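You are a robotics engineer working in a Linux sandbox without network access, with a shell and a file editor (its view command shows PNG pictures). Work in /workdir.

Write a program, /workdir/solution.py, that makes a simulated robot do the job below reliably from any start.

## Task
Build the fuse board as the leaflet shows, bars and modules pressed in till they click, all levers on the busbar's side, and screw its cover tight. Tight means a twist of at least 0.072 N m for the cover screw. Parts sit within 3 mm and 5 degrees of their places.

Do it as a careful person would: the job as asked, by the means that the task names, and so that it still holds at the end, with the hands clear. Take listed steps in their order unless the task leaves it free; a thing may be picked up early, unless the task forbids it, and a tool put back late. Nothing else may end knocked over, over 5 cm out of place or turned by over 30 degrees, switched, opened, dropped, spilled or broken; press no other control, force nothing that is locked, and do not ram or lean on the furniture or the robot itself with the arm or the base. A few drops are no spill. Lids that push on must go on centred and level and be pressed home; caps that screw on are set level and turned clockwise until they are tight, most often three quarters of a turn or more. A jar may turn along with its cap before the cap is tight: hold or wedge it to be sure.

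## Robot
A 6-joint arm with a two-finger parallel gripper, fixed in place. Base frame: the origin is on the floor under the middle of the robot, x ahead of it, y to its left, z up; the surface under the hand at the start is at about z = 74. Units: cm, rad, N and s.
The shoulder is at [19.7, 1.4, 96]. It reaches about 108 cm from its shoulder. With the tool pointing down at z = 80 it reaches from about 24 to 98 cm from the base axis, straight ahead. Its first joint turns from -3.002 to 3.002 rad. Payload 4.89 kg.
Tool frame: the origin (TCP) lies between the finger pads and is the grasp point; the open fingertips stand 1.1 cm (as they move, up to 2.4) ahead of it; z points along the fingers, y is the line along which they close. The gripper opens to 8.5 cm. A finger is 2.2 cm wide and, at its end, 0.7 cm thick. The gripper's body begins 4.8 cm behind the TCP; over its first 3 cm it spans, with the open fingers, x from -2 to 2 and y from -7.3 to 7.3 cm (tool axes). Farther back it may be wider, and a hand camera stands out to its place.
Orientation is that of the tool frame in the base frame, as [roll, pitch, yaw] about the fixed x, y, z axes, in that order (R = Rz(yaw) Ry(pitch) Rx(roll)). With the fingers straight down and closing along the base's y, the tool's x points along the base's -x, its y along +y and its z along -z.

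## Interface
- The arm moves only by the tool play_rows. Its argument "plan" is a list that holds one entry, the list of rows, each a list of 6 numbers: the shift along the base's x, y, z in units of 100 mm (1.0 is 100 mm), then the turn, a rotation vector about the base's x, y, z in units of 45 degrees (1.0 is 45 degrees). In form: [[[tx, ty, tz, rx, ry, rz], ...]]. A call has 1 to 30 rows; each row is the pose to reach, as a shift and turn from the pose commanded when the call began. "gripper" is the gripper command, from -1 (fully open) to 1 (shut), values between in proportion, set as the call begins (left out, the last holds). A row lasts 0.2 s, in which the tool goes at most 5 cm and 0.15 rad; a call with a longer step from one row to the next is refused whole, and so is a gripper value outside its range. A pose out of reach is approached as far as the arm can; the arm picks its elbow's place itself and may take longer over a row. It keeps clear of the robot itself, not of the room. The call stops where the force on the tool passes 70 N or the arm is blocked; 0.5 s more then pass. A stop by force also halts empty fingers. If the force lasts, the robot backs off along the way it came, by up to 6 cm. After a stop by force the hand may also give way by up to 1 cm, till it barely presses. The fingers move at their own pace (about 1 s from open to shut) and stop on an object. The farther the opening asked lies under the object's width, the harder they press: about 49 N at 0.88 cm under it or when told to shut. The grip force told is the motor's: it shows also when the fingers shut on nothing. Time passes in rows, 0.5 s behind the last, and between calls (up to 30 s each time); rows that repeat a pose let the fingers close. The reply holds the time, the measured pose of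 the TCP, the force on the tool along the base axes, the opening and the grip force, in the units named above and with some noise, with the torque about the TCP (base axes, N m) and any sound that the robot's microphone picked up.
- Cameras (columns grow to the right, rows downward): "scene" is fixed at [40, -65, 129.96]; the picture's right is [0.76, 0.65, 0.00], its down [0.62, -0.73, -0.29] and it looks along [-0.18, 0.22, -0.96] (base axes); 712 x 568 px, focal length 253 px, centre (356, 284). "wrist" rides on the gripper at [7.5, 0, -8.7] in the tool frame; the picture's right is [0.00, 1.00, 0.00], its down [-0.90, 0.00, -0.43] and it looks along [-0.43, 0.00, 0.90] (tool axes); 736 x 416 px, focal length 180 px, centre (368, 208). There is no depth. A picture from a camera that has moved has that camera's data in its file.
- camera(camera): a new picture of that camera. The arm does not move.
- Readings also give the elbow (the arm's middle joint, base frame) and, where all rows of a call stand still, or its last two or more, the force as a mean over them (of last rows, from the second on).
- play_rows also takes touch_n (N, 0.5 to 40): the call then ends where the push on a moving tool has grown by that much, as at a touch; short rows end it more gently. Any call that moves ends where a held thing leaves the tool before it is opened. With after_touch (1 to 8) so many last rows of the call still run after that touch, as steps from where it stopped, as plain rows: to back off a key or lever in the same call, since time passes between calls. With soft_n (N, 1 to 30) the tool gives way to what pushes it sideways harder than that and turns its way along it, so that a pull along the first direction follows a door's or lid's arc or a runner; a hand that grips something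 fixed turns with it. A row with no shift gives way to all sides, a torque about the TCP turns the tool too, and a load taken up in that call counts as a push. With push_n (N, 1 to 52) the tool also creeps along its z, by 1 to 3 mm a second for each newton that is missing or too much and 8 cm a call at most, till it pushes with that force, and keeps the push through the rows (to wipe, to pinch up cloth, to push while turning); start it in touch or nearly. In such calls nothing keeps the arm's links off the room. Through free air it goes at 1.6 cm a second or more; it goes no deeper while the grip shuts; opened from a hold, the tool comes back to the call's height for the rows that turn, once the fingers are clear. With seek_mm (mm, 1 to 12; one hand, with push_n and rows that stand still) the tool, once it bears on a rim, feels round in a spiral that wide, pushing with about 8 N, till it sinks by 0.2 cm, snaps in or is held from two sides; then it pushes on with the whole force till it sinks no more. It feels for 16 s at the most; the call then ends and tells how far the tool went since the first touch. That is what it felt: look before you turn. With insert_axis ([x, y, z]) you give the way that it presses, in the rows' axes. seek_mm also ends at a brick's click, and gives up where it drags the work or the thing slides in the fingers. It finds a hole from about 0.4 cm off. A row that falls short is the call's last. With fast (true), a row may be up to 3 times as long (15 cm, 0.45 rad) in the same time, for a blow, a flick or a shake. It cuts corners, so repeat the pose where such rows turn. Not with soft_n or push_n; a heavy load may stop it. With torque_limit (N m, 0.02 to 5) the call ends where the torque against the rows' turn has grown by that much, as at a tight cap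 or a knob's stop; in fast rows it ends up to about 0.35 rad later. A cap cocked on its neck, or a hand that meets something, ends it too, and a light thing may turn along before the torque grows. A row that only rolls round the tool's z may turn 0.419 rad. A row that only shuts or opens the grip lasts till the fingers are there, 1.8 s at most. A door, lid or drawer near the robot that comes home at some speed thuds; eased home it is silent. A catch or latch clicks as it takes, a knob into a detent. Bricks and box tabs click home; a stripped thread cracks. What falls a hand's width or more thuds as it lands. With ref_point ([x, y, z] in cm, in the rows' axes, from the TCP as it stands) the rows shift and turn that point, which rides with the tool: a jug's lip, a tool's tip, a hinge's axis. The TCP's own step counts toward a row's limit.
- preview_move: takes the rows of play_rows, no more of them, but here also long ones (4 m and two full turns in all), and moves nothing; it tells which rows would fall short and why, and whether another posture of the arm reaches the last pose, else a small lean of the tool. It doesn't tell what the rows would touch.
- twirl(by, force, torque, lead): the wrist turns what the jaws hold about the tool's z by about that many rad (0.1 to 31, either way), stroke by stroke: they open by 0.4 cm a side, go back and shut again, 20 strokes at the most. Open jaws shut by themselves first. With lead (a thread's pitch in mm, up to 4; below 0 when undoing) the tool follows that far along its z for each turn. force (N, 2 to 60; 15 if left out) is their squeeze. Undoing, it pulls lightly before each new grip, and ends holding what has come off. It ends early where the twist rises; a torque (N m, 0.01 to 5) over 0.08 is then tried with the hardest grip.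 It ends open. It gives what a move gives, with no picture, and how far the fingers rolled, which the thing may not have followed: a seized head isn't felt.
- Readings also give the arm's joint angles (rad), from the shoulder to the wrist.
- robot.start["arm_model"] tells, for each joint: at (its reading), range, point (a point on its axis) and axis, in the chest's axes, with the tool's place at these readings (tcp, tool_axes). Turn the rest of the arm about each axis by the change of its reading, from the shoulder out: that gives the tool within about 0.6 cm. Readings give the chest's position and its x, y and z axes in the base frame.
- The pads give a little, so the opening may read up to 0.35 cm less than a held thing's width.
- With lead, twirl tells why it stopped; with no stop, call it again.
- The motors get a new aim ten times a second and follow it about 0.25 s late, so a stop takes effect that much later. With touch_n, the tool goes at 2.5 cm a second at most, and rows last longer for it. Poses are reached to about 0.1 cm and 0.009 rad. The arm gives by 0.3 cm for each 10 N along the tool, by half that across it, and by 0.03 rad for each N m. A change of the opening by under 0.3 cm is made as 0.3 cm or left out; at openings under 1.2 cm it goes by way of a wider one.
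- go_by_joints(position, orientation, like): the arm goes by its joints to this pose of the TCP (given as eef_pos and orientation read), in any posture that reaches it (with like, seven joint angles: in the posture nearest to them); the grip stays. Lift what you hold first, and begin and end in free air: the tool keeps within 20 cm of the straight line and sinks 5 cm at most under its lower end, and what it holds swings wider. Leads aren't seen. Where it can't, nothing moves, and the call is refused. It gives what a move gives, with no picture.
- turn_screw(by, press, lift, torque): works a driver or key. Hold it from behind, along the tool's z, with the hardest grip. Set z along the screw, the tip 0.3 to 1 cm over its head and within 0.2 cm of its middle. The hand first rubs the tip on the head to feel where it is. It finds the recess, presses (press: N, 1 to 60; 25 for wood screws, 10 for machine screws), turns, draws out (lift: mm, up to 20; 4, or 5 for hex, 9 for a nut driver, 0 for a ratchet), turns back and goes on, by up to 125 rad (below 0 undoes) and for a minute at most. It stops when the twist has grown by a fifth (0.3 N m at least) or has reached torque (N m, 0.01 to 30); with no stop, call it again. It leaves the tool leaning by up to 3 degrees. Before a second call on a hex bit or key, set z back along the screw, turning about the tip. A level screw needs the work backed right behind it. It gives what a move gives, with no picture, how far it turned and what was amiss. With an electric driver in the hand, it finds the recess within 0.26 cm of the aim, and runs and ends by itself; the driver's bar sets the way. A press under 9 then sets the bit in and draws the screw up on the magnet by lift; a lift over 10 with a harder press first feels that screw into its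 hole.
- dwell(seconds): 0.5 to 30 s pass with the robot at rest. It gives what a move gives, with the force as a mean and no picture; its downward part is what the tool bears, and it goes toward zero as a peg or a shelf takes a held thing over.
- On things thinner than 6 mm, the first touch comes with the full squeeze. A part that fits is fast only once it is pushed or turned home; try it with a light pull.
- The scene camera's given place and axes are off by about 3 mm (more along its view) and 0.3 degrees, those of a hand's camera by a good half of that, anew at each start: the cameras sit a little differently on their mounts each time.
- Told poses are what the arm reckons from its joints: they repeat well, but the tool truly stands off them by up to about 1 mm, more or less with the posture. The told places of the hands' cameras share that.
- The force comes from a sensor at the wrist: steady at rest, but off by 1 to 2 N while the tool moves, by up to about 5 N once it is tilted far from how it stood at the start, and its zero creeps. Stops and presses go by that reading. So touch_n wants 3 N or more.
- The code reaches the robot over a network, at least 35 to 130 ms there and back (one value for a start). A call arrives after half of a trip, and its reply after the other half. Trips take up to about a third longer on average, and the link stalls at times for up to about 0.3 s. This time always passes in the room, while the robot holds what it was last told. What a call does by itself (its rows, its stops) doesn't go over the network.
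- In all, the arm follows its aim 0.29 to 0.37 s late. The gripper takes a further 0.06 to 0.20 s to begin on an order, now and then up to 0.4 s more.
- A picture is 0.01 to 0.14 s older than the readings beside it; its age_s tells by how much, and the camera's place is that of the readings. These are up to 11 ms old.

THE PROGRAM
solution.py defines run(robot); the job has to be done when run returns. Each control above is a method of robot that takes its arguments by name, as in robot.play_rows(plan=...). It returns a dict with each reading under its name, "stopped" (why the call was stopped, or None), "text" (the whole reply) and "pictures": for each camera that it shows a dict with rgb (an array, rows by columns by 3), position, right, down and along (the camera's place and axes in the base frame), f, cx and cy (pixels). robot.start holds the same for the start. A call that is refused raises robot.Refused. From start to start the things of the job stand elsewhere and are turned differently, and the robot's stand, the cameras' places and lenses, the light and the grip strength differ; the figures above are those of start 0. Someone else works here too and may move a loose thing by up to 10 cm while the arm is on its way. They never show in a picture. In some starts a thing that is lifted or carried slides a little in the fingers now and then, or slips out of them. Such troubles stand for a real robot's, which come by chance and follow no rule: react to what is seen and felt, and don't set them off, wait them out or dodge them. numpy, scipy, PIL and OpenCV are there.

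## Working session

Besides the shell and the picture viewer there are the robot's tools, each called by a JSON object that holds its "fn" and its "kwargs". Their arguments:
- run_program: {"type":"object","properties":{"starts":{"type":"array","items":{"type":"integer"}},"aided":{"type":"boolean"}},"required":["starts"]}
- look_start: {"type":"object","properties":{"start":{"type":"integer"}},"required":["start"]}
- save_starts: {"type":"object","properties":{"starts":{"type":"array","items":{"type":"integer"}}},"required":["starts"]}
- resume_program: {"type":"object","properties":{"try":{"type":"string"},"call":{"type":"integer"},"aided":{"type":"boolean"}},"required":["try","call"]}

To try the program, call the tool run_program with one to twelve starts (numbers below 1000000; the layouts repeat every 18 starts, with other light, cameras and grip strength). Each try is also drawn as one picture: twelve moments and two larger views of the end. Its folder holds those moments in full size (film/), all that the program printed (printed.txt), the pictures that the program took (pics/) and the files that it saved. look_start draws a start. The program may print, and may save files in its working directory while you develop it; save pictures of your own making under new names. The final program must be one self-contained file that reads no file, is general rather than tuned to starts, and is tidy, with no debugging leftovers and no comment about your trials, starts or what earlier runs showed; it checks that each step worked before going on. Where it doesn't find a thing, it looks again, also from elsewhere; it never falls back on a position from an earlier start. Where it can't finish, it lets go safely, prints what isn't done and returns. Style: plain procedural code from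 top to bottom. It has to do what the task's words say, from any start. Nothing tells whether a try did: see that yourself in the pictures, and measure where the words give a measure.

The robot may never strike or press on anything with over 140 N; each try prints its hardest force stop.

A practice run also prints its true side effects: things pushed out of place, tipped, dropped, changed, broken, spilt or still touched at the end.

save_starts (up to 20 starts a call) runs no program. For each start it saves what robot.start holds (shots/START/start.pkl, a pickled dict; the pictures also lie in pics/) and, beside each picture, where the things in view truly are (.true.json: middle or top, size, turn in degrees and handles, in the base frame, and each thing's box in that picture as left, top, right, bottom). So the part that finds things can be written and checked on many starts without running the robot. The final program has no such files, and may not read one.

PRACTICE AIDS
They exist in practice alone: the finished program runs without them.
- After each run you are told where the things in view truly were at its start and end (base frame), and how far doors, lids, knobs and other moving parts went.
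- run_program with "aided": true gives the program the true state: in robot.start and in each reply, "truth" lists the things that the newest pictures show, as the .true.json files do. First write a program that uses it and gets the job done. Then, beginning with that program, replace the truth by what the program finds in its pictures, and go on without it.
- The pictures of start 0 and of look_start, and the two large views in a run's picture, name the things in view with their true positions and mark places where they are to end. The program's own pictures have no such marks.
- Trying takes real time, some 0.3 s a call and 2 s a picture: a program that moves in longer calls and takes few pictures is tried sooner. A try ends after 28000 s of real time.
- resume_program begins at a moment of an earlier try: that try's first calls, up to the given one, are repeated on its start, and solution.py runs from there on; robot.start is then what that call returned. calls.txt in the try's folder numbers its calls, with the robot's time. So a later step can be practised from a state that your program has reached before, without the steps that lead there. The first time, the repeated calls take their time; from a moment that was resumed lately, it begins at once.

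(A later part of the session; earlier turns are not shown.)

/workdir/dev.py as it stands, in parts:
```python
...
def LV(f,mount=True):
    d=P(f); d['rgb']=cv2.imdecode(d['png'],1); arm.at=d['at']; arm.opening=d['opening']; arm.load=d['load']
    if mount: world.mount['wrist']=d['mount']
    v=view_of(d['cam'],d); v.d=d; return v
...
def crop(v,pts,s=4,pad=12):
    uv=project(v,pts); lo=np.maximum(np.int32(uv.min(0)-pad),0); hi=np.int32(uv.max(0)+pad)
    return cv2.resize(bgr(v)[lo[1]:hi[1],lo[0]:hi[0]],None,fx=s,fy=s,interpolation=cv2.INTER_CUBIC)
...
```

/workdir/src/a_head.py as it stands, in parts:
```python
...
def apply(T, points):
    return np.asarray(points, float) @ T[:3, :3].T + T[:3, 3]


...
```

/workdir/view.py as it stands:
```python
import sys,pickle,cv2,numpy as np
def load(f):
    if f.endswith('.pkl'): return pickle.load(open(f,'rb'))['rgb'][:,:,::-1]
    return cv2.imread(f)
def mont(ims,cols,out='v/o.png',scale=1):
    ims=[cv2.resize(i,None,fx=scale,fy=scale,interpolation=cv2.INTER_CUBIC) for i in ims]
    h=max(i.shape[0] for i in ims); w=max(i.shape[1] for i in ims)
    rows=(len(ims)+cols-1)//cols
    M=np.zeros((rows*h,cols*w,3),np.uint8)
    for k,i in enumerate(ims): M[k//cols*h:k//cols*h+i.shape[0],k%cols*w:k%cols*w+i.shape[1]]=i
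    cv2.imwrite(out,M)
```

```bash
cd /workdir && cat src/d_vision.py; cat exp/trace.py exp/s5.py exp/s4.py mkres.py dev.py ed.py lg
```

```text
# ---------------------------------------------------------------- seeing

HUES = [(24, 28, 39, 43), (8, 13, 25, 29), (-30, -15, 8, 13), (39, 44, 75, 90), (75, 95, 150, 170), (190, 205, 240, 260)]
WOOD_TINT = np.float32([1.21, 1.0, 0.74])
ON_BENCH = np.eye(6)[[0, 1, 5]]


def ramp(values, zero, one):
    return np.clip((values - zero) / (one - zero), 0, 1)


def rays(view, u, v):
    """The directions in which a view's pixels look."""
    ahead = np.stack(np.broadcast_arrays((u - view.centre[0]) / view.f, (v - view.centre[1]) / view.f, 1.0), -1)
    return ahead @ eye_of(view)[:3, :3].T


def eye_of(view):
    return view.told @ world.mount[view.camera]


def project(view, points):
    seen = apply(inverse(eye_of(view)), points)
    return view.f * seen[..., :2] / np.maximum(seen[..., 2:], 0.01) + view.centre


def sample(image, pixels, how=cv2.INTER_LINEAR):
    pixels = np.float32(pixels).reshape(len(pixels), -1, 2)
    return cv2.remap(image, pixels, None, how)


def balance(view):
    """Gains that take the camera's colour cast out, judged by the wood of the bench."""
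    hue, strength, light = cv2.split(cv2.cvtColor(view.rgb, cv2.COLOR_RGB2HSV))
    wood = (abs(hue - 32) < 14) & (abs(strength - 0.46) < 0.14) & (light > 50) & (light < 245) & (view.weight > 0.2 * view.weight.max())
    tints = world.tints[view.camera]
    if wood.mean() > 0.02 and len(tints) < 12:
        tints.append(np.median(view.rgb[wood] / view.rgb[wood][:, 1:2], 0))
    return WOOD_TINT / np.median(tints, 0) if tints else np.ones(3, np.float32)


def shades_of(view):
    """How much each pixel looks like each of the colours."""
    rgb = view.rgb * (1 + (balance(view) - 1) * ramp(view.rgb[..., 1:2], 255, 235))
    hue, strength, _ = cv2.split(cv2.cvtColor(rgb, cv2.COLOR_RGB2HSV))
    hue[hue > 300] -= 360
    coloured = ramp(strength + 0.07 * (abs(hue - 30) > 20), 0.2, 0.33)
    shades = [coloured * ramp(hue, a, b) * ramp(hue, d, c) for a, b, c, d in HUES]
    wood, warmth = shades[WOOD] * ramp(strength, 0.56, 0.48), rgb[..., 0] - rgb[..., 2]

    def against_wood(image, width):
        usual = (image * wood * view.weight).sum() / ((wood * view.weight).sum() + 1e-6) + 0.01
        return image * (cv2.blur(wood, (width, width)) + 0.01) / (cv2.blur(image * wood, (width, width)) + 0.01 * usual)

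    light = against_wood(rgb.mean(2), 61)
    pale = (1 - coloured) * ramp(light, 0.55, 0.9)
    dark = np.maximum((1 - coloured) * ramp(light, 1.05, 0.75), ramp(light, 0.55, 0.35) * ramp(strength, 0.55, 0.38))
    steel = ramp(against_wood(warmth, 21), 0.85, 0.5) * ramp(against_wood(strength, 21), 0.97, 0.8)
    brass = ramp(hue, 28, 34) * ramp(hue, 65, 55) * ramp(strength, 0.4, 0.52)
    hole = ramp(light / (cv2.erode(light, cv2.circle(np.zeros((9, 9), np.uint8), (4, 4), 4, 1)) + 0.01), 0.95, 0.7)
    not_wood = 1 - ramp(strength, 0.17, 0.27) * ramp(abs(hue - 32), 14, 9) * ramp(np.maximum(light, strength), 0.28, 0.38)
    shades += [pale, dark, steel, brass, hole, np.maximum(1 - coloured, dark), not_wood, shades[WOOD] * ramp(warmth, 0, 150)]
    return [np.uint8(255 * shade) for shade in shades]


def view_of(camera, picture):
    """A picture with its camera's pose, its colours, and a weight for each pixel by how sharply it sees from above."""
    told = pose(np.column_stack([picture["right"], picture["down"], picture["along"]]), picture["position"])
    robot = np.vstack([moved(arm.at, hand(arm.opening)), arm_outline(arm.at) if camera == "scene" else NO_BOXES])
    view = Record(camera=camera, told=told, f=picture["f"], centre=np.array([picture["cx"], picture["cy"]]) - 0.5,
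                           rgb=cv2.GaussianBlur(np.float32(picture["rgb"]), (0, 0), 0.6),
                           robot=robot[np.linalg.norm(robot[:, :3] - told[:3, 3], axis=1) > 2.5])
    rows, columns = view.rgb.shape[:2]
    ways = rays(view, np.arange(1.5, columns, 4), np.arange(1.5, rows, 4)[:, None])
    free = np.isinf(first_hit(told[:3, 3], ways.reshape(-1, 3), np.vstack([view.robot, moved(arm.at, arm.load)]))[0]).reshape(ways.shape[:2])
    steep = np.maximum(-ways[..., 2], 0) / np.linalg.norm(ways, axis=2)
    weight = free * steep ** 6 * (view.f / max(told[2, 3] - world.bench, 20)) ** 2 / 30
    view.weight = cv2.resize(np.float32(weight), (columns, rows))
    view.shades = shades_of(view)
    return view


def plan_view(views, colour, corner, size, grain):
    """A map of one colour in the level plane through the corner, blended from the views."""
    total, weights = np.zeros(size[::-1], np.float32), 1e-4
    for view in views:
        lens = np.array([[view.f, 0, view.centre[0]], [0, view.f, view.centre[1]], [0, 0, 1]])
        warp = lens @ (inverse(eye_of(view)) @ pose(grain * AXES, corner))[:3, [0, 1, 3]]
        shade, weight = (cv2.warpPerspective(image, warp, size, flags=cv2.WARP_INVERSE_MAP | cv2.INTER_LINEAR)
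                         for image in (view.shades[colour], view.weight))
        total += shade * weight
        weights += weight
    return total / weights / 255


def footprints(shapes, low, size, grain):
    """A map from the corner low on, with 1 under each set of points."""
    marks = np.zeros(size[::-1], np.uint8)
    for points in shapes:
        cv2.fillConvexPoly(marks, cv2.convexHull(np.int32(np.round((points[:, :2] - low) / grain))), 1)
    return marks


def pattern(kind, rest):
    """The thing seen from above: points with their colours, in groups; the last group rings it and should differ."""
    boxes, step = moved(rest, kind.boxes), kind.grain / 2
    ring = max(3, round(0.42 / step) * (kind is SCREW))
    line_up = np.arange(-kind.radius - (ring + 3) * step, kind.radius + (ring + 3) * step, step)
    starts = np.stack(np.broadcast_arrays(line_up, line_up[:, None], 50.0), -1)
    drop, index = first_hit(starts.reshape(-1, 3), np.tile(-UP, (starts.size // 3, 1)), boxes)
    empty = (np.isinf(drop) | (kind.colours[index] == WOOD)).reshape(starts.shape[:2])
    away, nearest = distance_transform_edt(empty, return_indices=True)
    colours = kind.colours[index].reshape(empty.shape)[tuple(nearest)]
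    starts[..., 2] -= drop.reshape(empty.shape)[tuple(nearest)]
    groups = []
    for colour in np.unique(kind.colours):
        depth = distance_transform_edt(~empty & (colours == colour))
        if depth.max() > 1:
            groups.append(depth >= min(np.percentile(depth[depth > 0], 75), 2))
    colours[empty & np.isin(colours, (BRASS, STEEL, DARK))] = NOT_WOOD if kind is SCREW else PLAIN
    groups = [np.c_[starts[group], colours[group]] for group in groups + [(away >= ring) & (away <= ring + 1)]]
    return [group[np.unique(np.int32(np.arange(40) * 0.618 % 1 * len(group)))] for group in groups]


def agreement(kind, means):
    """One score from the mean shade of each group of a pattern. A screw is told from an edge by the bare wood all round it."""
    return np.prod([mean + 0.03 for mean in means[:-1]], 0) ** (1 / (len(means) - 1)) * (1 - means[-1]) ** (4 if kind is SCREW else 1)


def search(kind, rest, views, low, high, count, others):
    """The poses between two corners of the bench where the thing's pattern suits the views best."""
    grain, groups, maps = kind.grain, pattern(kind, rest), {}
    edge = int(kind.radius / grain) + 6
    columns, rows = np.int32((high - low) / grain)
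    for group in groups:
        group[:, 2] = np.round(group[:, 2] / grain) * grain
        for height, colour in set(map(tuple, group[:, 2:])) - set(maps):
            maps[height, colour] = plan_view(views, int(colour), np.r_[low - edge * grain, world.bench + height],
                                             (columns + 2 * edge, rows + 2 * edge), grain)
    free = cv2.dilate(footprints([world.outline], low, (columns, rows), grain), np.ones((3, 3)), iterations=int(1 / grain))
    free &= ~footprints(corners_of(others[others[:, 2] < world.bench + 8]), low, (columns, rows), grain)
    found = []
    for half_turn in (0, 180):
        best, best_yaw = np.zeros((2, rows, columns), np.float32)
        for yaw in range(half_turn, half_turn + 180, 5):
            means = []
            for group in groups:
                cells = np.int32(np.round(apply(spin(2, yaw), group[:, :3]) / grain)) + edge
                total = np.zeros_like(best)
                for (i, j, _), key in zip(cells, group[:, 2:]):
                    total += maps[tuple(key)][j:j + rows, i:i + columns]
                means.append(total / len(group))
            score = agreement(kind, means) * free
            best_yaw[score > best] = yaw
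            best = np.maximum(best, score)
        for j, i in np.argwhere((best >= cv2.dilate(best, np.ones((9, 9)))) & (best > 0.15)):
            found.append((best[j, i], shift(*(low + grain * np.array([i, j])), world.bench) @ spin(2, best_yaw[j, i]) @ rest))
    return [T for _, T in sorted(found, key=lambda f: -f[0])[:count]]


def in_sight(view, points, boxes):
    """Which points lie in the picture, hidden neither by the robot nor by the boxes."""
    eye, pixels = eye_of(view)[:3, 3], project(view, points)
    seen = ((pixels > 6) & (pixels < 2 * view.centre - 6)).all(1)
    if seen.any():
        ways, middle = eye - points[seen], points[seen].mean(0)
        share = np.clip((boxes[:, :3] - middle) @ (eye - middle) / np.sum((eye - middle) ** 2), 0, 1)
        aside = np.linalg.norm(boxes[:, :3] - middle - share[:, None] * (eye - middle), axis=1)
        near = aside < np.linalg.norm(boxes[:, 3:6], axis=1) + np.linalg.norm(points[seen] - middle, axis=1).max()
        seen[seen] = first_hit(points[seen], ways, np.vstack([view.robot, boxes[near]]), -0.025)[0] > 1
    return seen


def edge_profiles(kind, T, views, others, reach):
    """For each edge point in sight, the contrast across the edge in quarter pixels,
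    and how fast the point moves that way with a twist of the thing and with one of the camera."""
    points, ways, middle = apply(T, kind.points), kind.ways @ T[:3, :3].T, apply(T, kind.middle)
    steps, boxes = np.arange(-reach - 0.5, reach + 0.6, 0.25), np.vstack([moved(T, kind.boxes), others])
    contrasts, rates = [np.zeros((0, len(steps) - 4))], [np.zeros((0, 12))]
    for view in views:
        along, eye = project(view, points + 0.01 * ways) - project(view, points), eye_of(view)
        seen = in_sight(view, points, boxes) & (np.linalg.norm(along, axis=1) > 0.016)
        if not seen.any():
            continue
        at, along = points[seen], along[seen] / np.linalg.norm(along[seen], axis=1)[:, None]
        pixels, across = project(view, at), along[:, ::-1] * (-1, 1)
        strip = sum(sample(view.rgb, (pixels + k * along)[:, None] + across[:, None] * steps[:, None], cv2.INTER_CUBIC) for k in (-1, 0, 1))
        contrasts.append(np.linalg.norm(strip[:, 4:] - strip[:, :-4], axis=2) / (strip.mean((1, 2)) + 60)[:, None])
        rate = np.stack([((project(view, at + 0.001 * way) - pixels) * across).sum(1) / 0.001 for way in AXES], 1)
        rates.append(np.c_[rate, np.cross(at - middle, rate), -rate @ eye[:3, :3], np.cross(rate, at - eye[:3, 3]) @ eye[:3, :3]])
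    return np.vstack(contrasts), np.vstack(rates)


def nearest_edges(contrast, reach):
    """How many pixels off the likeliest edge lies in each profile, and how clear it is."""
    steps = np.linspace(-reach, reach, contrast.shape[1])[1:-1]
    peaks = (contrast[:, 1:-1] >= contrast[:, :-2]) & (contrast[:, 1:-1] > contrast[:, 2:])
    peak = (peaks * np.sqrt(contrast[:, 1:-1]) * np.exp(-0.5 * (steps / (0.6 * reach)) ** 2)).argmax(1)
    before, top, after = (contrast[np.arange(len(peak)), peak + k] for k in range(3))
    return steps[peak] + 0.125 * (before - after) / np.minimum(before - 2 * top + after, -1e-4), peaks.any(1) * ramp(top, 0.03, 0.2)


def robust_solution(A, miss, weight, scale, doubt):
    """Least squares that gives way to outliers; doubt is how far each unknown may be expected to be off."""
    x = np.zeros(A.shape[1])
    for width in (3, 2, 1, 1, 1):
        trust = weight ** 2 / (1 + ((miss - A @ x) / (width * scale)) ** 2) / (4 * scale) ** 2
        x = np.linalg.solve(A.T @ (A * trust[:, None]) + np.diag(1 / doubt ** 2), A.T @ (trust * miss))
    return x


def twisted(T, twist, about=np.zeros(3)):
    return pose(rotation_matrix(twist[3:]), about + twist[:3]) @ pose(place=-about) @ T


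def align(kind, T, views, others, slack, freedom=ON_BENCH):
    """Tries all small moves of a pose, up to slack in each of three ways, and takes the one that meets the most edges."""
    sizes = np.where(freedom[:, 3:].any(1), slack / kind.radius * 1.5, slack)
    twists = (np.indices((11, 11, 11)).reshape(3, -1).T / 5 - 1) * sizes @ freedom
    contrast, rates = edge_profiles(kind, T, views, others, 20)
    if not len(contrast):
        return T
    keep = slice(None, None, 1 + len(contrast) // 1000)
    blur = 4 * np.clip(0.12 * slack * np.median(np.linalg.norm(rates[:, :3], axis=1)), 0.3, 2)
    ridges = gaussian_filter1d(np.sqrt(np.minimum(contrast[keep], 0.5)), blur, axis=1)
    cells = np.clip(np.int32(4 * (rates[keep, :6] @ twists.T + 20) + 0.5), 0, ridges.shape[1] - 1)
    return twisted(T, twists[np.take_along_axis(ridges, cells, 1).sum(0).argmax()], apply(T, kind.middle))


def fit(kind, T, views, others=NO_BOXES, freedom=ON_BENCH, reaches=(2.5, 1.5, 1.5), mount=False):
    """Moves a pose, by the twists allowed, till the thing's edges lie on those in the views. Also gives the share that do."""
    doubt = np.r_[np.where(freedom[:, 3:].any(1), 0.1, 0.5), [0.2] * 3, [0.004] * 3]
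    for reach in reaches:
        contrast, rates = edge_profiles(kind, T, views, others, reach)
        miss, weight = nearest_edges(contrast, reach)
        A = np.c_[rates[:, :6] @ freedom.T, rates[:, 6:] * mount]
        x = robust_solution(A, miss, weight, 0.15 * reach, doubt)
        T = twisted(T, x[:-6] @ freedom, apply(T, kind.middle))
        world.mount["wrist"] = world.mount["wrist"] @ twisted(np.eye(4), x[-6:])
    return T, (np.sqrt(weight) * (abs(miss - A @ x) < 0.6)).sum() / (len(miss) + 5)


def upright_bar(kind, T):
    return kind in (BUSBAR, EARTH_BAR, NEUTRAL_BAR) and T[2, 2] > 0.5


def best_along(kind, T, view, others):
    """The edges on a bar's top repeat. Of the fits along its length, gives the one whose blocks, as flat colours, explain the view best."""
    margin = (3.3, 0.1, 0.1)
    window = project(view, corners_of(solids([kind.points.min(0) - margin, kind.points.max(0) + margin], T))[0])
    rows, columns = np.nonzero(footprints([window], 0, view.weight.shape[::-1], 1) & (view.weight > 0))
    rows, columns = rows[::1 + len(rows) // 2500], columns[::1 + len(rows) // 2500]
    red, green, blue = np.log(view.rgb[rows, columns].T + 15)

    def explained(S):
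        far, index = first_hit(eye_of(view)[:3, 3], rays(view, columns, rows), moved(S, kind.boxes))
        labels = np.where(np.isinf(far), 0, index + 1)
        return sum((np.bincount(labels, tone) ** 2 / np.maximum(np.bincount(labels), 1)).sum() for tone in (red - green, blue - green, green / 3))

    return max((fit(kind, T @ shift(x), [view], others)[0] for x in np.arange(-3, 3.1, 0.3)), key=explained)


def register(kind, T, views, others, slack):
    """The best fit within about slack of a pose, and the share of its edges that the views bear out."""
    return max((fit(kind, S, views, others) for S in (T, align(kind, T, views, others, slack))), key=lambda f: f[1])


def screw_in(view, place, others):
    """The pose of a screw that lies near a place, from its outline against the wood; None if no outline there is a screw's."""
    low, grain = place[:2] - 3, 0.04
    count, labels = cv2.connectedComponents(np.uint8(plan_view([view], STEEL, np.r_[low, world.bench + 0.33], (150, 150), grain) > 0.5))
    blobs = [np.argwhere(labels == k)[:, ::-1] * grain + low for k in range(1, count)]
    for blob in sorted((b for b in blobs if 0.6 < len(b) * grain ** 2 < 1.4), key=lambda b: np.linalg.norm(b.mean(0) - place[:2])):
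        spread = blob - blob.mean(0)
        way = np.linalg.svd(spread, full_matrices=False)[2][0]
        way *= -np.sign(((spread @ way) ** 3).sum())
        along, across = spread @ way, spread @ (-way[1], way[0])
        T = shift(*(blob.mean(0) + way * (along.max() + along.min()) / 2), world.bench) @ spin(2, heading(way)) @ SCREW.rests[0]
        if 1.45 < np.ptp(along) < 1.95 and gap(moved(T, SCREW.bulk), others) > -0.2:
            if np.ptp(across[along < -0.35]) + 0.12 < np.ptp(across[along > 0.2]) < 1.15:
                return T
    return None


def likeness(kind, T, views, others=NO_BOXES):
    """How well the colours in the views bear out that the thing is at T."""
    groups = pattern(kind, pose(T[:3, :3]))
    members = np.concatenate([[k] * len(group) for k, group in enumerate(groups)]).astype(int)
    points, colours = np.vstack(groups)[:, :3] + T[:3, 3], np.int32(np.vstack(groups)[:, 3])
    shade, weights = np.zeros((2, len(points)))
    for view in views:
        pixels = project(view, points)
        weight = sample(view.weight, pixels)[:, 0] * in_sight(view, points + 0.05 * UP, np.vstack([moved(T, kind.boxes), others]))
        for colour in set(colours):
            shade += (colours == colour) * weight * sample(view.shades[colour], pixels)[:, 0] / 255
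        weights += weight
    shade, weights = (np.bincount(members, values, len(groups)) for values in (shade, weights))
    return agreement(kind, shade / (weights + 1e-6))


import pickle, time, traceback, sys
LOG = Record(share=0, shares=[], n=0, truth=None, calls=0, file=open('log.txt','w'), t0=time.time(), depth=0)
def log(*a): print(f"{LOG.calls:4d} {'  '*LOG.depth}", *a, file=LOG.file, flush=True)
def fmt(T): return f"{T[:3,3].round(2)} yaw {heading(T[:3,0]):.1f} up {T[2,:3].round(2)}"
def state(name):
    pickle.dump(dict(things=[(t.kind.name,t.pose,getattr(t,'score',1)) for t in world.things],outline=getattr(world,'outline',None),mount=world.mount['wrist'],tints=world.tints,bench=world.bench,
        base=arm.base,calls=LOG.calls,blocks=world.case.kind.blocks if hasattr(world,'case') else None),open(name,'wb'))
def look(camera="wrist"):
    r = arm.robot.camera(camera=camera); p = r["pictures"][camera]; LOG.n += 1; LOG.calls += 1; LOG.truth = r.get('truth')
    d = {k: v for k, v in p.items() if k != 'rgb'}
    d.update(png=cv2.imencode('.png', p['rgb'])[1], cam=camera, at=arm.at, opening=arm.opening, load=arm.load, mount=world.mount['wrist'], truth=r.get('truth'),
             tints=world.tints, things=[(t.kind.name, t.pose) for t in world.things], held=arm.held and (arm.held.kind.name, arm.grip))
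    pickle.dump(d, open(f'view_{LOG.n:03d}.pkl', 'wb'))
    world.view = view_of(camera, p)
    return world.view
def err(kind,T):
    if not LOG.truth: return ''
    c=apply(T,kind.middle if kind.name!='case' else CASE.middle); m=[q for q in LOG.truth if kind.name in q['name'] and (kind.name!='cover' or 'screw' not in q['name'])]
    if not m: return ''
    q=min(m,key=lambda q:np.linalg.norm(c-q['centre'])); return f"err {(c-q['centre']).round(2)} tyaw {q.get('yaw')} tilt {q.get('tilt')}"
_note=note
def note(reply):
    LOG.calls+=1; _note(reply)
    extra=[l for l in reply['text'].split('\n') if l.startswith('heard')]
    if getattr(LOG,'verbose',0) or extra or (reply.get('stopped') and 'as was asked' not in reply['stopped']) or 'out of reach' in reply['text']: log('   .',arm.at[:3,3].round(2),'F',arm.force,'w',arm.opening,reply.get('stopped'),extra)
def traced(name,show):
    f=globals()[name]
    def g(*a,**k):
        LOG.depth+=1
        try: r=f(*a,**k)
        except Trouble as e: LOG.depth-=1; log(name,'TROUBLE',e); raise
        LOG.depth-=1; s=show(r,*a,**k)
        if s: log(name,s)
        return r
    globals()[name]=g
_find=find
def find(kind,*a):
    r=_find(kind,*a); log('find',kind.name,[(round(float(s),2),T[:2,3].round(1).tolist()) for s,T in r]); return r
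_fit=fit
def fit(*a,**k):
    r=_fit(*a,**k); LOG.share=round(float(r[1]),2); LOG.shares=getattr(LOG,'shares',[])[-30:]+[LOG.share]; return r
traced('confirm',lambda r,t,T,*a: f"{t.kind.name} {r} view {LOG.n} {fmt(t.pose)} {err(t.kind,t.pose)}")
_refit=refit
def refit(t,v,*a):
    T=t.pose; r=_refit(t,v,*a); log('refit',t.kind.name,r,LOG.share,'view',LOG.n,'moved',(t.pose-T)[:2,3].round(2),round(degrees_between(t.pose,T),1),err(t.kind,t.pose)); return r
_check_grip=check_grip
def check_grip(v):
    g=arm.grip; _check_grip(v); log('grip',LOG.shares[-2:],'view',LOG.n,'changed',(apply(arm.grip,arm.held.kind.middle)-apply(g,arm.held.kind.middle)).round(2),round(degrees_between(arm.grip,g),1),err(arm.held.kind,arm.at@arm.grip))
_check_around=check_around
def check_around(p):
    LOG.shares=[]; r=_check_around(p); log('neighbours',LOG.shares[:14],r); return r
def tfmt(r): return r and f"last {r.last} w {r.grasp.width} back {(-r.grasp.pose[:3,2]).round(2)} open {r.opening:.1f}/{r.release:.1f} to {fmt(r.place)} q {joints_for(r.place@r.grasp.pose).round(1)}"
traced('plan',lambda r,t,*a,**k: f"{t.kind.name} {tfmt(r)}")
traced('pick',lambda r,t,g,o: f"{t.kind.name} w {arm.opening} grip {arm.reply['grip_force']}")
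traced('put',lambda r,*a,**k: "done")
_feel=feel
def feel(T,*a):
    r=_feel(T,*a)
    if r and sys._getframe(1).f_code.co_name!='tap': log('  touch',round(height_over(T),2),'over aim; z',round(arm.at[2,3]-world.bench,2),'F',arm.force)
    return r
traced('seat',lambda r,s,T: f"{s.kind.name} h {height_over(T):.2f} off {(world.case.pose[:3,:2].T@(arm.at-T)[:3,3]).round(2)}")
traced('press',lambda r,*a: f"{r} z {arm.at[2,3]-world.bench:.2f}")
traced('tap',lambda r,T,*a: f"{r:.2f} at {apply(inverse(world.case.pose),apply(arm.at@arm.grip,(0,0,0))).round(2)} F {arm.force}")
traced('recover',lambda r: "done")
def after(r,*a):
    state(f'state_{LOG.calls-1:04d}.pkl'); return f"DONE {a[0].kind.name if a and hasattr(a[0],'kind') else ''} t {arm.reply['t']:.0f} real {time.time()-LOG.t0:.0f} cpu {time.process_time():.0f}"
traced('install',after); traced('survey',after)

def gfmt(): b=arm.grip[:3,2]; return f"tip {arm.grip[:3,3].round(2)} lean {np.degrees(np.arctan2(-b[0],-b[2])):.1f} len {driver_length():.2f} w {arm.opening} view {LOG.n}"
traced('see_tip',lambda r,*a: gfmt()); traced('stand_on_cover',lambda r: gfmt()); traced('swivel',lambda r,*a: gfmt())
traced('drive',lambda r,*a: 'done'); traced('tighten',after); traced('put_back',lambda r,*a: after(r))
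_persist=persist
def persist(job,*d):
    n=[0]
    def job2(*d):
        n[0]+=1
        if n[0]>3 or time.time()-LOG.t0>5400: raise SystemError('gave up (debug)')
        return job(*d)
    return _persist(job2,*d)
def run(robot):
    restore(robot); arm.aim=arm.at
    d=thing_of(DRIVER); home=d.pose; g=[g for g in DRIVER.grasps if g.final and g.pose[1,1]>0][0]
    hold(d,inverse(g.pose)); arm.width=arm.opening; arm.back=Record(place=shift(71,-31.3,74.54)@spin(2,90)@pose(DRIVER.rests[0][:3,:3]),release=4.9)
    look()
    travel(over_cover(0, 6.8, 3))
    for x in (SCREW_X, -SCREW_X):
        swivel(0)
        drive(x)
    lay_driver_down()
    put_back(home)
def run(robot):
    restore(robot)
    home=thing_of(DRIVER).pose
    tighten(); put_back(home)
import sys,pickle,base64,zlib
w=pickle.load(open(sys.argv[1],'rb'))
if len(sys.argv)>2:
    v=pickle.load(open(sys.argv[2],'rb')); w['things']=[(n,p,1) for n,p in v['things']]; w['held']=v['held']; w['mount']=v['mount']
blob=base64.b64encode(zlib.compress(pickle.dumps(w))).decode()
open('exp/res.py','w').write(f'''

import base64,zlib
def restore(robot):
    w=pickle.loads(zlib.decompress(base64.b64decode("{blob}")))
    arm.robot, arm.heard = robot, ""
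    hold(None, None); list_grasps(); arm.base=w['base']; note(robot.start); arm.aim=arm.at; LOG.calls=w['calls']
    named={{k.name:k for k,_ in STOCK}}
    world.things=[Record(kind=named[t[0]],pose=t[1],score=t[2]) for t in w['things']]; world.case=world.things[0]
    world.outline=w['outline']; world.mount={{'wrist':w['mount'],'scene':np.eye(4)}}; world.tints=w['tints']; world.bench=w['bench']; world.headroom=12.0
    world.whim=0; world.dice=np.random.default_rng(0); world.views=[]
    for k,v in w.get('more',{{}}).items(): setattr(world,k,v)
    world.case.kind=kind_of('case',w['blocks'],[UPRIGHT],0.5)
    if w.get('held'):
        hold(thing_of(named[w['held'][0]]),w['held'][1]); arm.width=arm.opening
    return w
''')
import glob,pickle,sys,time
import numpy as np
src=''.join(open(f).read() for f in sorted(glob.glob('/workdir/src/*.py')))
exec(compile(src,'solution','exec'),globals())
from view import mont
arm.base=np.array([6,0,96.]); world.bench=74.0; arm.load=NO_BOXES; arm.held=None
RUNS={int(d.split('start')[1])%18:d for d in sorted(glob.glob('/workdir/runs/02[12]_start*')) if len(glob.glob(d+'/snap_c*'))}
KIND={'fuse board case':CASE,'fuse board cover':COVER,'busbar':BUSBAR,'cable entry':ENTRY,'blanking module':BLANK,'earth bar':EARTH_BAR,'neutral bar':NEUTRAL_BAR,'main switch':MAIN_SWITCH,'earth leakage switch':LEAKAGE_SWITCH,'orange lever breaker':ORANGE_BREAKER,'blue lever breaker':BLUE_BREAKER,'green lever breaker':GREEN_BREAKER}
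def P(f): return pickle.load(open(f,'rb'))
def V(f,cam='wrist'):
    d=P(f) if isinstance(f,str) else f
    arm.at=pose(Rotation.from_euler('xyz',d['orientation']).as_matrix(),d['eef_pos']); arm.opening=d.get('opening',d.get('gripper_width',8.5))
    return view_of(cam,d['pictures'][cam] if 'pictures' in d else d)
def reset():
    world.mount={'wrist':np.eye(4),'scene':np.eye(4)}; world.tints={'wrist':[],'scene':[]}; world.bench=74.0
reset()
PAL=np.array([(60,110,150),(0,140,255),(0,0,255),(0,255,255),(0,255,0),(255,80,0),(255,255,255),(120,0,120),(0,0,0),(0,150,150),(0,0,0),(0,0,0)],np.float32)
def show(v):
    S=np.stack(v.shades,-1).astype(np.float32)/255
    return np.uint8(np.clip(S@PAL,0,255)*(0.4+0.6*(v.weight>0))[...,None])
def bgr(v): return np.uint8(np.clip(v.rgb,0,255))[:,:,::-1].copy()
def overlay(v,kind,T,others=NO_BOXES,s=4,pad=10):
    pts=apply(T,kind.points); uv=project(v,pts); seen=in_sight(v,pts,np.vstack([moved(T,kind.boxes),others]))
    im=cv2.resize(bgr(v),None,fx=s,fy=s,interpolation=cv2.INTER_CUBIC)
    for u in uv[seen]: cv2.circle(im,(int(((u[0]+.5)*s-.5)*16),int(((u[1]+.5)*s-.5)*16)),14,(255,0,255),-1,cv2.LINE_AA,4)
    lo=np.maximum((uv.min(0)-pad)*s,0).astype(int); hi=((uv.max(0)+pad)*s).astype(int)
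    return im[lo[1]:hi[1],lo[0]:hi[0]]
def LV(f,mount=True):
    d=P(f); d['rgb']=cv2.imdecode(d['png'],1); arm.at=d['at']; arm.opening=d['opening']; arm.load=d['load']
    if mount: world.mount['wrist']=d['mount']
    v=view_of(d['cam'],d); v.d=d; return v
def LS(dr):
    s=P(dr+'/start.pkl'); arm.base=np.array(s['chest position'])+6*np.array(s['chest axes'][0]); arm.load=NO_BOXES
    return s,[V(s,c) for c in s['pictures']]
NAMED={k.name:k for k,_ in STOCK}
def LW(f):
    w=P(f); world.things=[Record(kind=NAMED[t[0]],pose=t[1],score=t[2] if len(t)>2 else 1) for t in w['things']]; world.case=world.things[0]
    world.outline=w['outline']; world.mount['wrist']=w['mount']; world.tints=w['tints']; world.bench=w['bench']; world.headroom=12.0; world.whim=0; world.dice=np.random.default_rng(0)
    if w.get('blocks'): world.case.kind=kind_of('case',w['blocks'],[UPRIGHT],0.5)
    arm.held=None; arm.load=NO_BOXES
    return w
def crop(v,pts,s=4,pad=12):
    uv=project(v,pts); lo=np.maximum(np.int32(uv.min(0)-pad),0); hi=np.int32(uv.max(0)+pad)
    return cv2.resize(bgr(v)[lo[1]:hi[1],lo[0]:hi[0]],None,fx=s,fy=s,interpolation=cv2.INTER_CUBIC)
def cropsh(v,c,pts,s=4,pad=12):
    uv=project(v,pts); lo=np.maximum(np.int32(uv.min(0)-pad),0); hi=np.int32(uv.max(0)+pad)
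    return cv2.resize(np.dstack([v.shades[c]]*3)[lo[1]:hi[1],lo[0]:hi[0]],None,fx=s,fy=s,interpolation=cv2.INTER_NEAREST)
def truth(v,name,near=None):
    m=[q for q in v.d['truth'] if name in q['name']]
    return m[0] if near is None else min(m,key=lambda q:np.linalg.norm(q['centre']-near))
FULL=kind_of('case',CASE.blocks+[(c,b+s.site[:3,3]) for s in STEPS if s.kind is not SCREW for c,b in s.kind.blocks],[UPRIGHT],.5)
def layouts():
    for dr in sorted(glob.glob('/workdir/runs/02[45]_*')):
        reset(); w=LW(dr+'/world.pkl'); s=P(dr+'/start.pkl'); arm.base=np.array(s['chest position'])+6*np.array(s['chest axes'][0])
        yield dr
def sub(f,a,b):
    s=open(f).read(); assert s.count(a)==1,(f,a,s.count(a)); open(f,'w').write(s.replace(a,b))
def sub(f,a,b):
    f=f if '/' in f else __import__('glob').glob(f'/workdir/src/{f}_*')[0]
    s=open(f).read(); assert s.count(a)==1,(f,a,s.count(a)); open(f,'w').write(s.replace(a,b))
def put_def(f,name,text):
    """replace a whole top-level function"""
    import re
    f=f if '/' in f else __import__('glob').glob(f'/workdir/src/{f}_*')[0]
    s=open(f).read(); m=re.search(r'^def '+name+r'\(.*?(?=\n\n\n|\n*\Z)',s,re.S|re.M); assert m,name
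    open(f,'w').write(s[:m.start()]+text.strip('\n')+s[m.end():] if text else s[:m.start()-3]+s[m.end():])
#!/bin/bash
# lg RUN FROM TO [width]
sed 's/  */ /g' runs/$1*/log.txt | awk -v a=${2:-0} -v b=${3:-99999} '$1>=a && $1<=b' | grep -v "^ *[0-9]* find \| neighbours \|put done" | awk '/ tap /{n++; if(n>6) next} !/ tap /{n=0} {print}' | cut -c1-${4:-160}
```

```bash
cd /workdir && for r in 035 036 037 038 039; do echo == $r; ls runs/${r}_start54 | tr '\n' ' '; echo; head -c 1500 runs/${r}_start54/printed.txt; done; ./lg 035 | tail -40; ./lg 036 | head -30
```

```text
== 035
calls.txt film film.png log.txt pics printed.txt solution.py state_1112.pkl state_1164.pkl view_001.pkl view_002.pkl view_003.pkl view_004.pkl view_005.pkl view_006.pkl view_007.pkl view_008.pkl view_009.pkl view_010.pkl view_011.pkl view_012.pkl view_013.pkl view_014.pkl view_015.pkl 
Traceback (most recent call last):
  File "solution.py", line 1626, in run
    tighten(); put_back(home)
    ~~~~~~~^^
  File "solution.py", line 1556, in g
    try: r=f(*a,**k)
           ~^^^^^^^^
  File "solution.py", line 1462, in tighten
    fetch(driver, [case.pose @ shift(0, 6.8, COVER_TOP + 3) @ spin(2, turn) for turn in range(0, 360, 15)], True)
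    ~~~~~^^^^^^^^^^^^^^^^^^^^^^^^^^^^^^^^^^^^^^^^^^^^^^^^^^^^^^^^^^^^^^^^^^^^^^^^^^^^^^^^^^^^^^^^^^^^^^^^^^^^^^^^
  File "solution.py", line 1239, in fetch
    pick(thing, transfer.grasp, transfer.opening)
    ~~~~^^^^^^^^^^^^^^^^^^^^^^^^^^^^^^^^^^^^^^^^^
  File "solution.py", line 1556, in g
    try: r=f(*a,**k)
           ~^^^^^^^^
  File "solution.py", line 1126, in pick
    raise Trouble(f"the {thing.kind.name} is no longer where it was seen")
<run_path>.Trouble: the screwdriver is no longer where it was seen
== 036
calls.txt film film.png log.txt pics printed.txt solution.py view_001.pkl view_002.pkl view_003.pkl view_004.pkl view_005.pkl view_006.pkl 
Traceback (most recent call last):
  File "solution.py", line 1626, in run
    tighten(); put_back(home)
    ~~~~~~~^^
  File "solution.py", line 1557, in g
    try: r=f(*a,**k)
           ~^^^^^^^^
  File "solution.py", line 1464, in tighten
    travel(over_cover(0, 6.8, 3))
    ~~~~~~^^^^^^^^^^^^^^^^^^^^^^^
  File "solution.py", line 328, in travel
    raise Trouble("the arm was stopped on its way: " + str(arm.reply["stopped"] or "out of reach"))
<run_path>.Trouble: the arm was stopped on its way: stopped in row 6: the held thing left the tool; the commanded pose is now the measured one
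== 037
calls.txt film film.png log.txt pics printed.txt solution.py view_001.pkl view_002.pkl view_003.pkl 
== 038
calls.txt film film.png log.txt pics printed.txt solution.py view_001.pkl view_002.pkl 
Traceback (most recent call last):
  File "solution.py", line 1630, in run
    swivel(0)
    ~~~~~~^^^
  File "solution.py", line 1557, in g
    try: r=f(*a,**k)
           ~^^^^^^^^
  File "solution.py", line 1425, in swivel
    stand_on_cover()
    ~~~~~~~~~~~~~~^^
  File "solution.py", line 1557, in g
    try: r=f(*a,**k)
           ~^^^^^^^^
  File "solution.py", line 1412, in stand_on_cover
    see_tip(view)
    ~~~~~~~^^^^^^
  File "solution.py", line 1557, in g
    try: r=f(*a,**k)
           ~^^^^^^^^
  File "solution.py", line 1387, in see_tip
    shaft = dark * (labels == np.bincount(labels.ravel(), dark.ravel() * (dark > 0.12)).argmax())
                                                          ~~~~~~~~~~~~~^~~~~~~~~~~~~~~
ValueError: operands could not be broadcast together with shapes (16704,) (144,116) 
== 039
calls.txt film film.png log.txt pics printed.txt solution.py view_001.pkl view_002.pkl view_003.pkl 
Traceback (most recent call last):
  File "solution.py", line 1633, in run
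    drive(x)
    ~~~~~^^^
  File "solution.py", line 1559, in g
    try: r=f(*a,**k)
           ~^^^^^^^^
  File "solution.py", line 1458, in drive
    raise Trouble("a screw did not get tight")
<run_path>.Trouble: a screw did not get tight
1065 confirm screw True view 1 [ 58.3 -20.89 74.42] yaw 174.0 up [-0.99 0. 0.17] err [-0.01 0.05 0.02] tyaw 44.0 tilt 78
1065 plan screw last False w 0.8 back [-0.99 0. 0.17] open 2.4/2.4 to [ 31.57 -61.17 74.42] yaw -15.0 up [-0.99 0. 0.17] q [-1.4 0.7 1.7 2.4 1.6 2. ]
1068 refit screw True 0 view 2 moved [0. 0.] 0.0 err [-0.01 0.05 0.02] tyaw 44.0 tilt 78
1074 touch 0.26 over aim; z 2.36 F [-1.1 1.1 1.6]
1077 pick screw w 0.9 grip 37.6
1080 grip [] view 3 changed [0. 0. 0.] 0.0 err [ 0.06 -0.02 -0.07] tyaw -148.0 tilt 75
1083 touch 0.59 over aim; z 2.49 F [-0.9 1.2 0.7]
1090 confirm screw True view 4 [ 31.52 -61.11 74.42] yaw -16.3 up [-0.99 0. 0.17] err [0.05 0.06 0.02] tyaw -144.0 tilt 78
1090 plan screw last True w 0.8 back [-0.38 -0. 0.92] open 2.4/1.4 to [ 56.2 -38.83 82.7 ] yaw -114.5 up [0. 0. 1.] q [-0.7 0.5 1.8 2.4 1.9 1.3]
1093 refit screw True 0 view 5 moved [0. 0.] 0.0 err [0.05 0.06 0.02] tyaw -144.0 tilt 78
1099 touch 0.27 over aim; z 2.15 F [-1.6 1.3 2.6]
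1102 pick screw w 0.9 grip 37.5
1104 grip [] view 6 changed [0. 0. 0.] 0.0 err [ 0. -0.14 -0.05] tyaw 79.0 tilt 3
1104 refit case True 0.59 view 6 moved [ 0.1 -0.03] 0.3 err [-0. 0.12 0. ] tyaw 126.0 tilt 0
1109 tap -0.21 at [11.67 0.02 8.5 ] F [-1. -0.4 1.5]
1109 seat screw h -0.21 off [-0.03 0.02]
1113 install DONE screw t 2258 real 77 cpu 2
1116 confirm screw True view 7 [79.47 0.83 74.42] yaw -157.7 up [-0.99 0. 0.17] err [-0.08 0.05 0.02] tyaw 75.0 tilt 78
1116 plan screw last False w 0.8 back [-0.99 0. 0.17] open 2.4/2.4 to [ 31.57 -61.17 74.42] yaw -15.0 up [-0.99 0. 0.17] q [-1.4 0.7 1.7 2.4 1.6 2. ]
1119 refit screw True 0.25 view 8 moved [0. 0.] 0.0 err [-0.08 0.05 0.02] tyaw 75.0 tilt 78
1125 touch 0.26 over aim; z 2.36 F [-0.8 1.1 1.7]
1128 pick screw w 0.9 grip 38.1
1131 grip [0.25] view 9 changed [0. 0. 0.] 0.0 err [ 0.06 -0.07 -0.03] tyaw -148.0 tilt 75
1135 touch 0.59 over aim; z 2.49 F [-0.7 1.3 1.8]
1142 confirm screw True view 10 [ 31.48 -61.05 74.42] yaw -15.7 up [-0.99 0. 0.17] err [0.01 0.01 0.02] tyaw -144.0 tilt 78
1142 plan screw last True w 0.8 back [-0.28 -0. 0.96] open 2.4/1.4 to [ 69.95 -57.86 82.7 ] yaw 65.9 up [0. 0. 1.] q [-1. 1.2 0.5 1.5 1.3 -2.1]
1145 refit screw True 0.25 view 11 moved [0. 0.] 0.0 err [0.01 0.01 0.02] tyaw -144.0 tilt 78
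1151 touch 0.3 over aim; z 2.01 F [-1.3 0.8 3.3]
1154 pick screw w 0.9 grip 37.4
1157 grip [] view 12 changed [0. 0. 0.] 0.0 err [ 0.04 0.04 -0.08] tyaw -99.0 tilt 3
1157 refit case True 0.66 view 12 moved [-0.07 -0.08] 0.0 err [-0.07 0.04 0. ] tyaw 126.0 tilt 0
1161 tap -0.43 at [-11.72 -0.02 8.27] F [0. 1.7 1.9]
1161 seat screw h -0.43 off [-0.03 -0.02]
1165 install DONE screw t 2386 real 159 cpu 3
1167 confirm case True view 13 [ 63. -48.42 74. ] yaw 125.7 up [0. 0. 1.] err [0. 0.08 0. ] tyaw 126.0 tilt 0
1169 confirm screwdriver True view 14 [ 75.44 -18.85 74.54] yaw 48.9 up [-1. 0. 0.05] err [ 0.13 0.23 -0.41] tyaw -131.0 tilt 0
1169 plan screwdriver last False w 3.26 back [-1. 0. 0.] open 4.9/4.9 to [ 71. -31.36 74.54] yaw 90.0 up [-1. 0. 0.05] q [-0.5 0.7 1.6 2.3 1.5 1.1]
1172 refit screwdriver True 0.51 view 15 moved [-0.45 -0.49] 0.2 err [-0.28 -0.28 -0.41] tyaw -131.0 tilt 0
1172 pick TROUBLE the screwdriver is no longer where it was seen
1172 tighten TROUBLE the screwdriver is no longer where it was seen
1168 confirm case True view 1 [ 63.02 -48.4 74. ] yaw 125.9 up [0. 0. 1.] err [-0.08 0.1 0. ] tyaw 126.0 tilt 0
1170 confirm screwdriver True view 2 [ 75.44 -18.85 74.54] yaw 48.9 up [-1. 0. 0.05] err [ 0.14 0.23 -0.41] tyaw -131.0 tilt 0
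1170 plan screwdriver last False w 3.26 back [-1. 0. 0.] open 4.9/4.9 to [ 71. -31.36 74.54] yaw 90.0 up [-1. 0. 0.05] q [-0.5 0.7 1.6 2.3 1.5 1.1]
1173 refit screwdriver True 0.45 view 3 moved [-0.05 0.04] 0.3 err [ 0.14 0.23 -0.37] tyaw -131.0 tilt 0
1180 pick screwdriver w 3.33 grip 37.7
1182 grip [0.39, 0.45] view 4 changed [0. 0. 0.] 0.0 err [ 0.03 0.26 -0.4 ] tyaw -90.0 tilt 0
1185 touch 0.65 over aim; z 2.86 F [-0.9 0.9 1.8]
1192 confirm screwdriver True view 5 [ 70.96 -31.28 74.54] yaw 90.0 up [-1. 0. 0.05] err [-0.05 0.26 -0.41] tyaw -90.0 tilt 0
1192 plan screwdriver last True w 3.26 back [-0.52 0. 0.86] open 4.9/4.9 to [ 57.51 -52.39 84.7 ] yaw -69.1 up [0. 0. 1.] q [-0.9 0.4 1.6 2.5 1.7 0.2]
1196 refit screwdriver True 0.49 view 6 moved [ 0.17 -0. ] 0.2 err [ 0.09 0.25 -0.38] tyaw -90.0 tilt 0
1203 pick screwdriver w 3.36 grip 37.8
1204 . [ 70.85 -15.64 89.35] F [-1.5 -0.8 -0.4] w 0.0 stopped in row 6: the held thing left the tool; the commanded pose is now the measured one ['heard: thud']
1204 tighten TROUBLE the arm was stopped on its way: stopped in row 6: the held thing left the tool; the commanded pose is now the measured one
```

```bash
cd /workdir && ./lg 039 0 99999 260 | head -40; tail -5 runs/035_start54/calls.txt; sed -n '1160,1168p' runs/036_start54/calls.txt | cut -c1-200
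```

```text
1170 see_tip tip [ 8.44 0.18 15.88] lean 30.3 len 16.72 w 3.36 view 2
1170 refit case True 0.7 view 2 moved [-0. 0.01] 0.1 
1173 touch 2.15 over aim; z 25.82 F [-1.9 0.4 0.8]
1173 stand_on_cover tip [ 8.51 0.18 16.01] lean 30.3 len 16.87 w 3.36 view 2
1181 see_tip tip [ 0.07 0.05 18.32] lean 0.2 len 16.87 w 3.26 view 3
1181 refit case True 0.64 view 3 moved [0.01 0.04] 0.1 
1183 touch 1.71 over aim; z 25.73 F [-1.5 1.3 1.2]
1183 stand_on_cover tip [ 0.06 0.05 18.03] lean 0.2 len 16.58 w 3.26 view 3
1184 swivel tip [ 0.06 0.05 18.03] lean 0.2 len 16.58 w 3.26 view 3
1187 . [ 56.05 -39.13 99.08] F [-1.1 1.5 1.8] w 3.26 the twist has grown []
1187 0.02 -0.65 [11.64 -0. 7.05] [-1.1 1.5 1.8] 3.26 {'stopped': 'the twist has grown', 'turned': 0.0} : 0.0 | stopped: the twist has grown 62.87387943267822
1192 . [ 56.03 -39.16 99.05] F [-1.3 1. 2.2] w 3.26 the twist has grown []
1192 0.00 -0.68 [11.64 -0.02 7.02] [-1.3 1. 2.2] 3.26 {'stopped': 'the twist has grown', 'turned': 0.0} : 0.0 | stopped: the twist has grown 78.40815591812134
1197 . [ 56.11 -39.16 99.05] F [-1.6 0.8 2.3] w 3.26 the twist has grown []
1197 0.01 -0.68 [11.62 -0. 7.02] [-1.6 0.8 2.3] 3.26 {'stopped': 'the twist has grown', 'turned': 0.0} : 0.0 | stopped: the twist has grown 93.83324074745178
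1202 . [ 56.11 -39.15 99.06] F [-1.8 1.3 1.6] w 3.26 the twist has grown []
1202 0.00 -0.67 [ 1.163e+01 -1.000e-02 7.030e+00] [-1.8 1.3 1.6] 3.26 {'stopped': 'the twist has grown', 'turned': 0.0} : 0.0 | stopped: the twist has grown 108.75454902648926
1206 . [ 56.15 -39.15 99.07] F [-1. 0.9 1.4] w 3.26 the twist has grown []
1206 0.01 -0.66 [11.62 -0. 7.04] [-1. 0.9 1.4] 3.26 {'stopped': 'the twist has grown', 'turned': 0.0} : 0.0 | stopped: the twist has grown 124.89869737625122
1211 . [ 56.08 -39.3 99.06] F [-1.2 1. 2.3] w 3.26 the twist has grown []
1211 0.01 -0.67 [ 1.159e+01 -1.000e-02 7.030e+00] [-1.2 1. 2.3] 3.26 {'stopped': 'the twist has grown', 'turned': 0.0} : 0.0 | stopped: the twist has grown 144.88064694404602
1214 . [ 56.13 -39.26 99.08] F [-0.8 0.7 1.6] w 3.26 the twist has grown []
1214 0.01 -0.65 [11.6 0.02 7.05] [-0.8 0.7 1.6] 3.26 {'stopped': 'the twist has grown', 'turned': 0.0} : 0.0 | stopped: the twist has grown 162.67123889923096
1217 . [ 56.18 -39.27 99.06] F [-1.4 1. 0.9] w 3.26 the twist has grown []
1217 0.03 -0.67 [11.54 -0.02 7.03] [-1.4 1. 0.9] 3.26 {'stopped': 'the twist has grown', 'turned': 0.0} : 0.0 | stopped: the twist has grown 188.25233840942383
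1220 . [ 56.23 -39.27 98.8 ] F [-1. 2.2 2.8] w 3.26 the twist has grown []
1220 0.06 -0.93 [11.47 0.03 6.77] [-1. 2.2 2.8] 3.26 {'stopped': 'the twist has grown', 'turned': 0.035} | turned: 0.035 | stopped: the twist has grown 211.0795590877533
1225 . [ 56.22 -38.94 101.82] F [ -0.79 1.47 -26.23] w 3.2 no touch within 4 cm []
1225 0.07 2.09 [11.33 -0.15 9.79] [ -0.79 1.47 -26.23] 3.2 {'stopped': 'no touch within 4 cm', 'turned': 0.0} , 1.0]] | turned: 0.0 | stopped: no touch within 4 cm 246.88333415985107
1228 . [ 56.22 -38.8 108.75] F [-1.37 1.7 -4.54] w 3.2 no touch within 4 cm []
1228 0.03 9.02 [11.74 0.12 16.72] [-1.37 1.7 -4.54] 3.2 {'stopped': 'no touch within 4 cm', 'turned': 0.0} : 0.0 | stopped: no touch within 4 cm 262.28256487846375
1233 . [ 56.04 -39.51 99.87] F [-1.77 1.46 3.1 ] w 3.2 the bit has found no recess []
1233 0.00 0.14 [11.37 0.35 7.84] [-1.77 1.46 3.1 ] 3.2 {'stopped': 'the bit has found no recess', 'turned': 0.0} : 0.0 | stopped: the bit has found no recess 356.6182978153229
1238 . [ 56.08 -39.52 99.85] F [-1.91 1.23 2.69] w 3.2 the bit has found no recess []
1238 0.02 0.12 [11.4 0.21 7.82] [-1.91 1.23 2.69] 3.2 {'stopped': 'the bit has found no recess', 'turned': 0.0} : 0.0 | stopped: the bit has found no recess 452.3530430793762
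1243 . [ 55.93 -39.04 99.07] F [-1.4 1.7 1.3] w 3.2 the twist has grown []
1243 0.05 -0.66 [11.9 0.24 7.04] [-1.4 1.7 1.3] 3.2 {'stopped': 'the twist has grown', 'turned': 0.035} : 0.035 | stopped: the twist has grown 473.80803632736206
1246 . [ 56.05 -39.02 99.02] F [-1.8 1.1 2. ] w 3.2 the twist has grown []
1246 0.03 -0.71 [11.82 0.2 6.99] [-1.8 1.1 2. ] 3.2 {'stopped': 'the twist has grown', 'turned': 0.035} : 0.035 | stopped: the twist has grown 493.9777081012726
1250 . [ 55.95 -39.02 99. ] F [-1.6 2.3 1.6] w 3.2 the twist has grown []
1167 2397.2 s play_rows
1168 2397.3 s camera
1169 2399.6 s play_rows
1170 2405.6 s play_rows
1171 2405.7 s camera
1160 2362.6 s play_rows
1161 2363.8 s play_rows
1162 2365.6 s play_rows
1163 2367.4 s play_rows
1164 2368.6 s play_rows
1165 2376.1 s play_rows
1166 2380.2 s play_rows
1167 2380.3 s camera
1168 2386.3 s play_rows
```

```bash
cd /workdir && cat > t21.py <<'E'
from dev import *
ims=[]
for f in ['runs/035_start54/view_013.pkl','runs/036_start54/view_001.pkl','runs/039_start54/view_002.pkl','runs/039_start54/view_003.pkl']:
    v=LV(f); T=v.d['things'][0][1]
    print(f,[(q['name'],np.round(q['centre'],2).tolist()) for q in (v.d['truth'] or []) if 'screw' in q['name']])
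    for x in (11.7,-11.7):
        try:
            c=crop(v,apply(T,[[x-1.5,-1.5,7.7],[x+1.5,1.5,7.7],[x-1.5,1.5,7.7],[x+1.5,-1.5,7.7]]),5,2)
            ims.append(cv2.resize(c,(200,200)))
        except Exception as e: ims.append(np.zeros((200,200,3),np.uint8))
mont(ims,4)
E
python3 t21.py
```

```text
runs/035_start54/view_013.pkl [('cover screw', [56.2, -39.0, 81.8])]
runs/036_start54/view_001.pkl [('cover screw', [32.9, -61.5, 74.3])]
runs/039_start54/view_002.pkl []
runs/039_start54/view_003.pkl []
```

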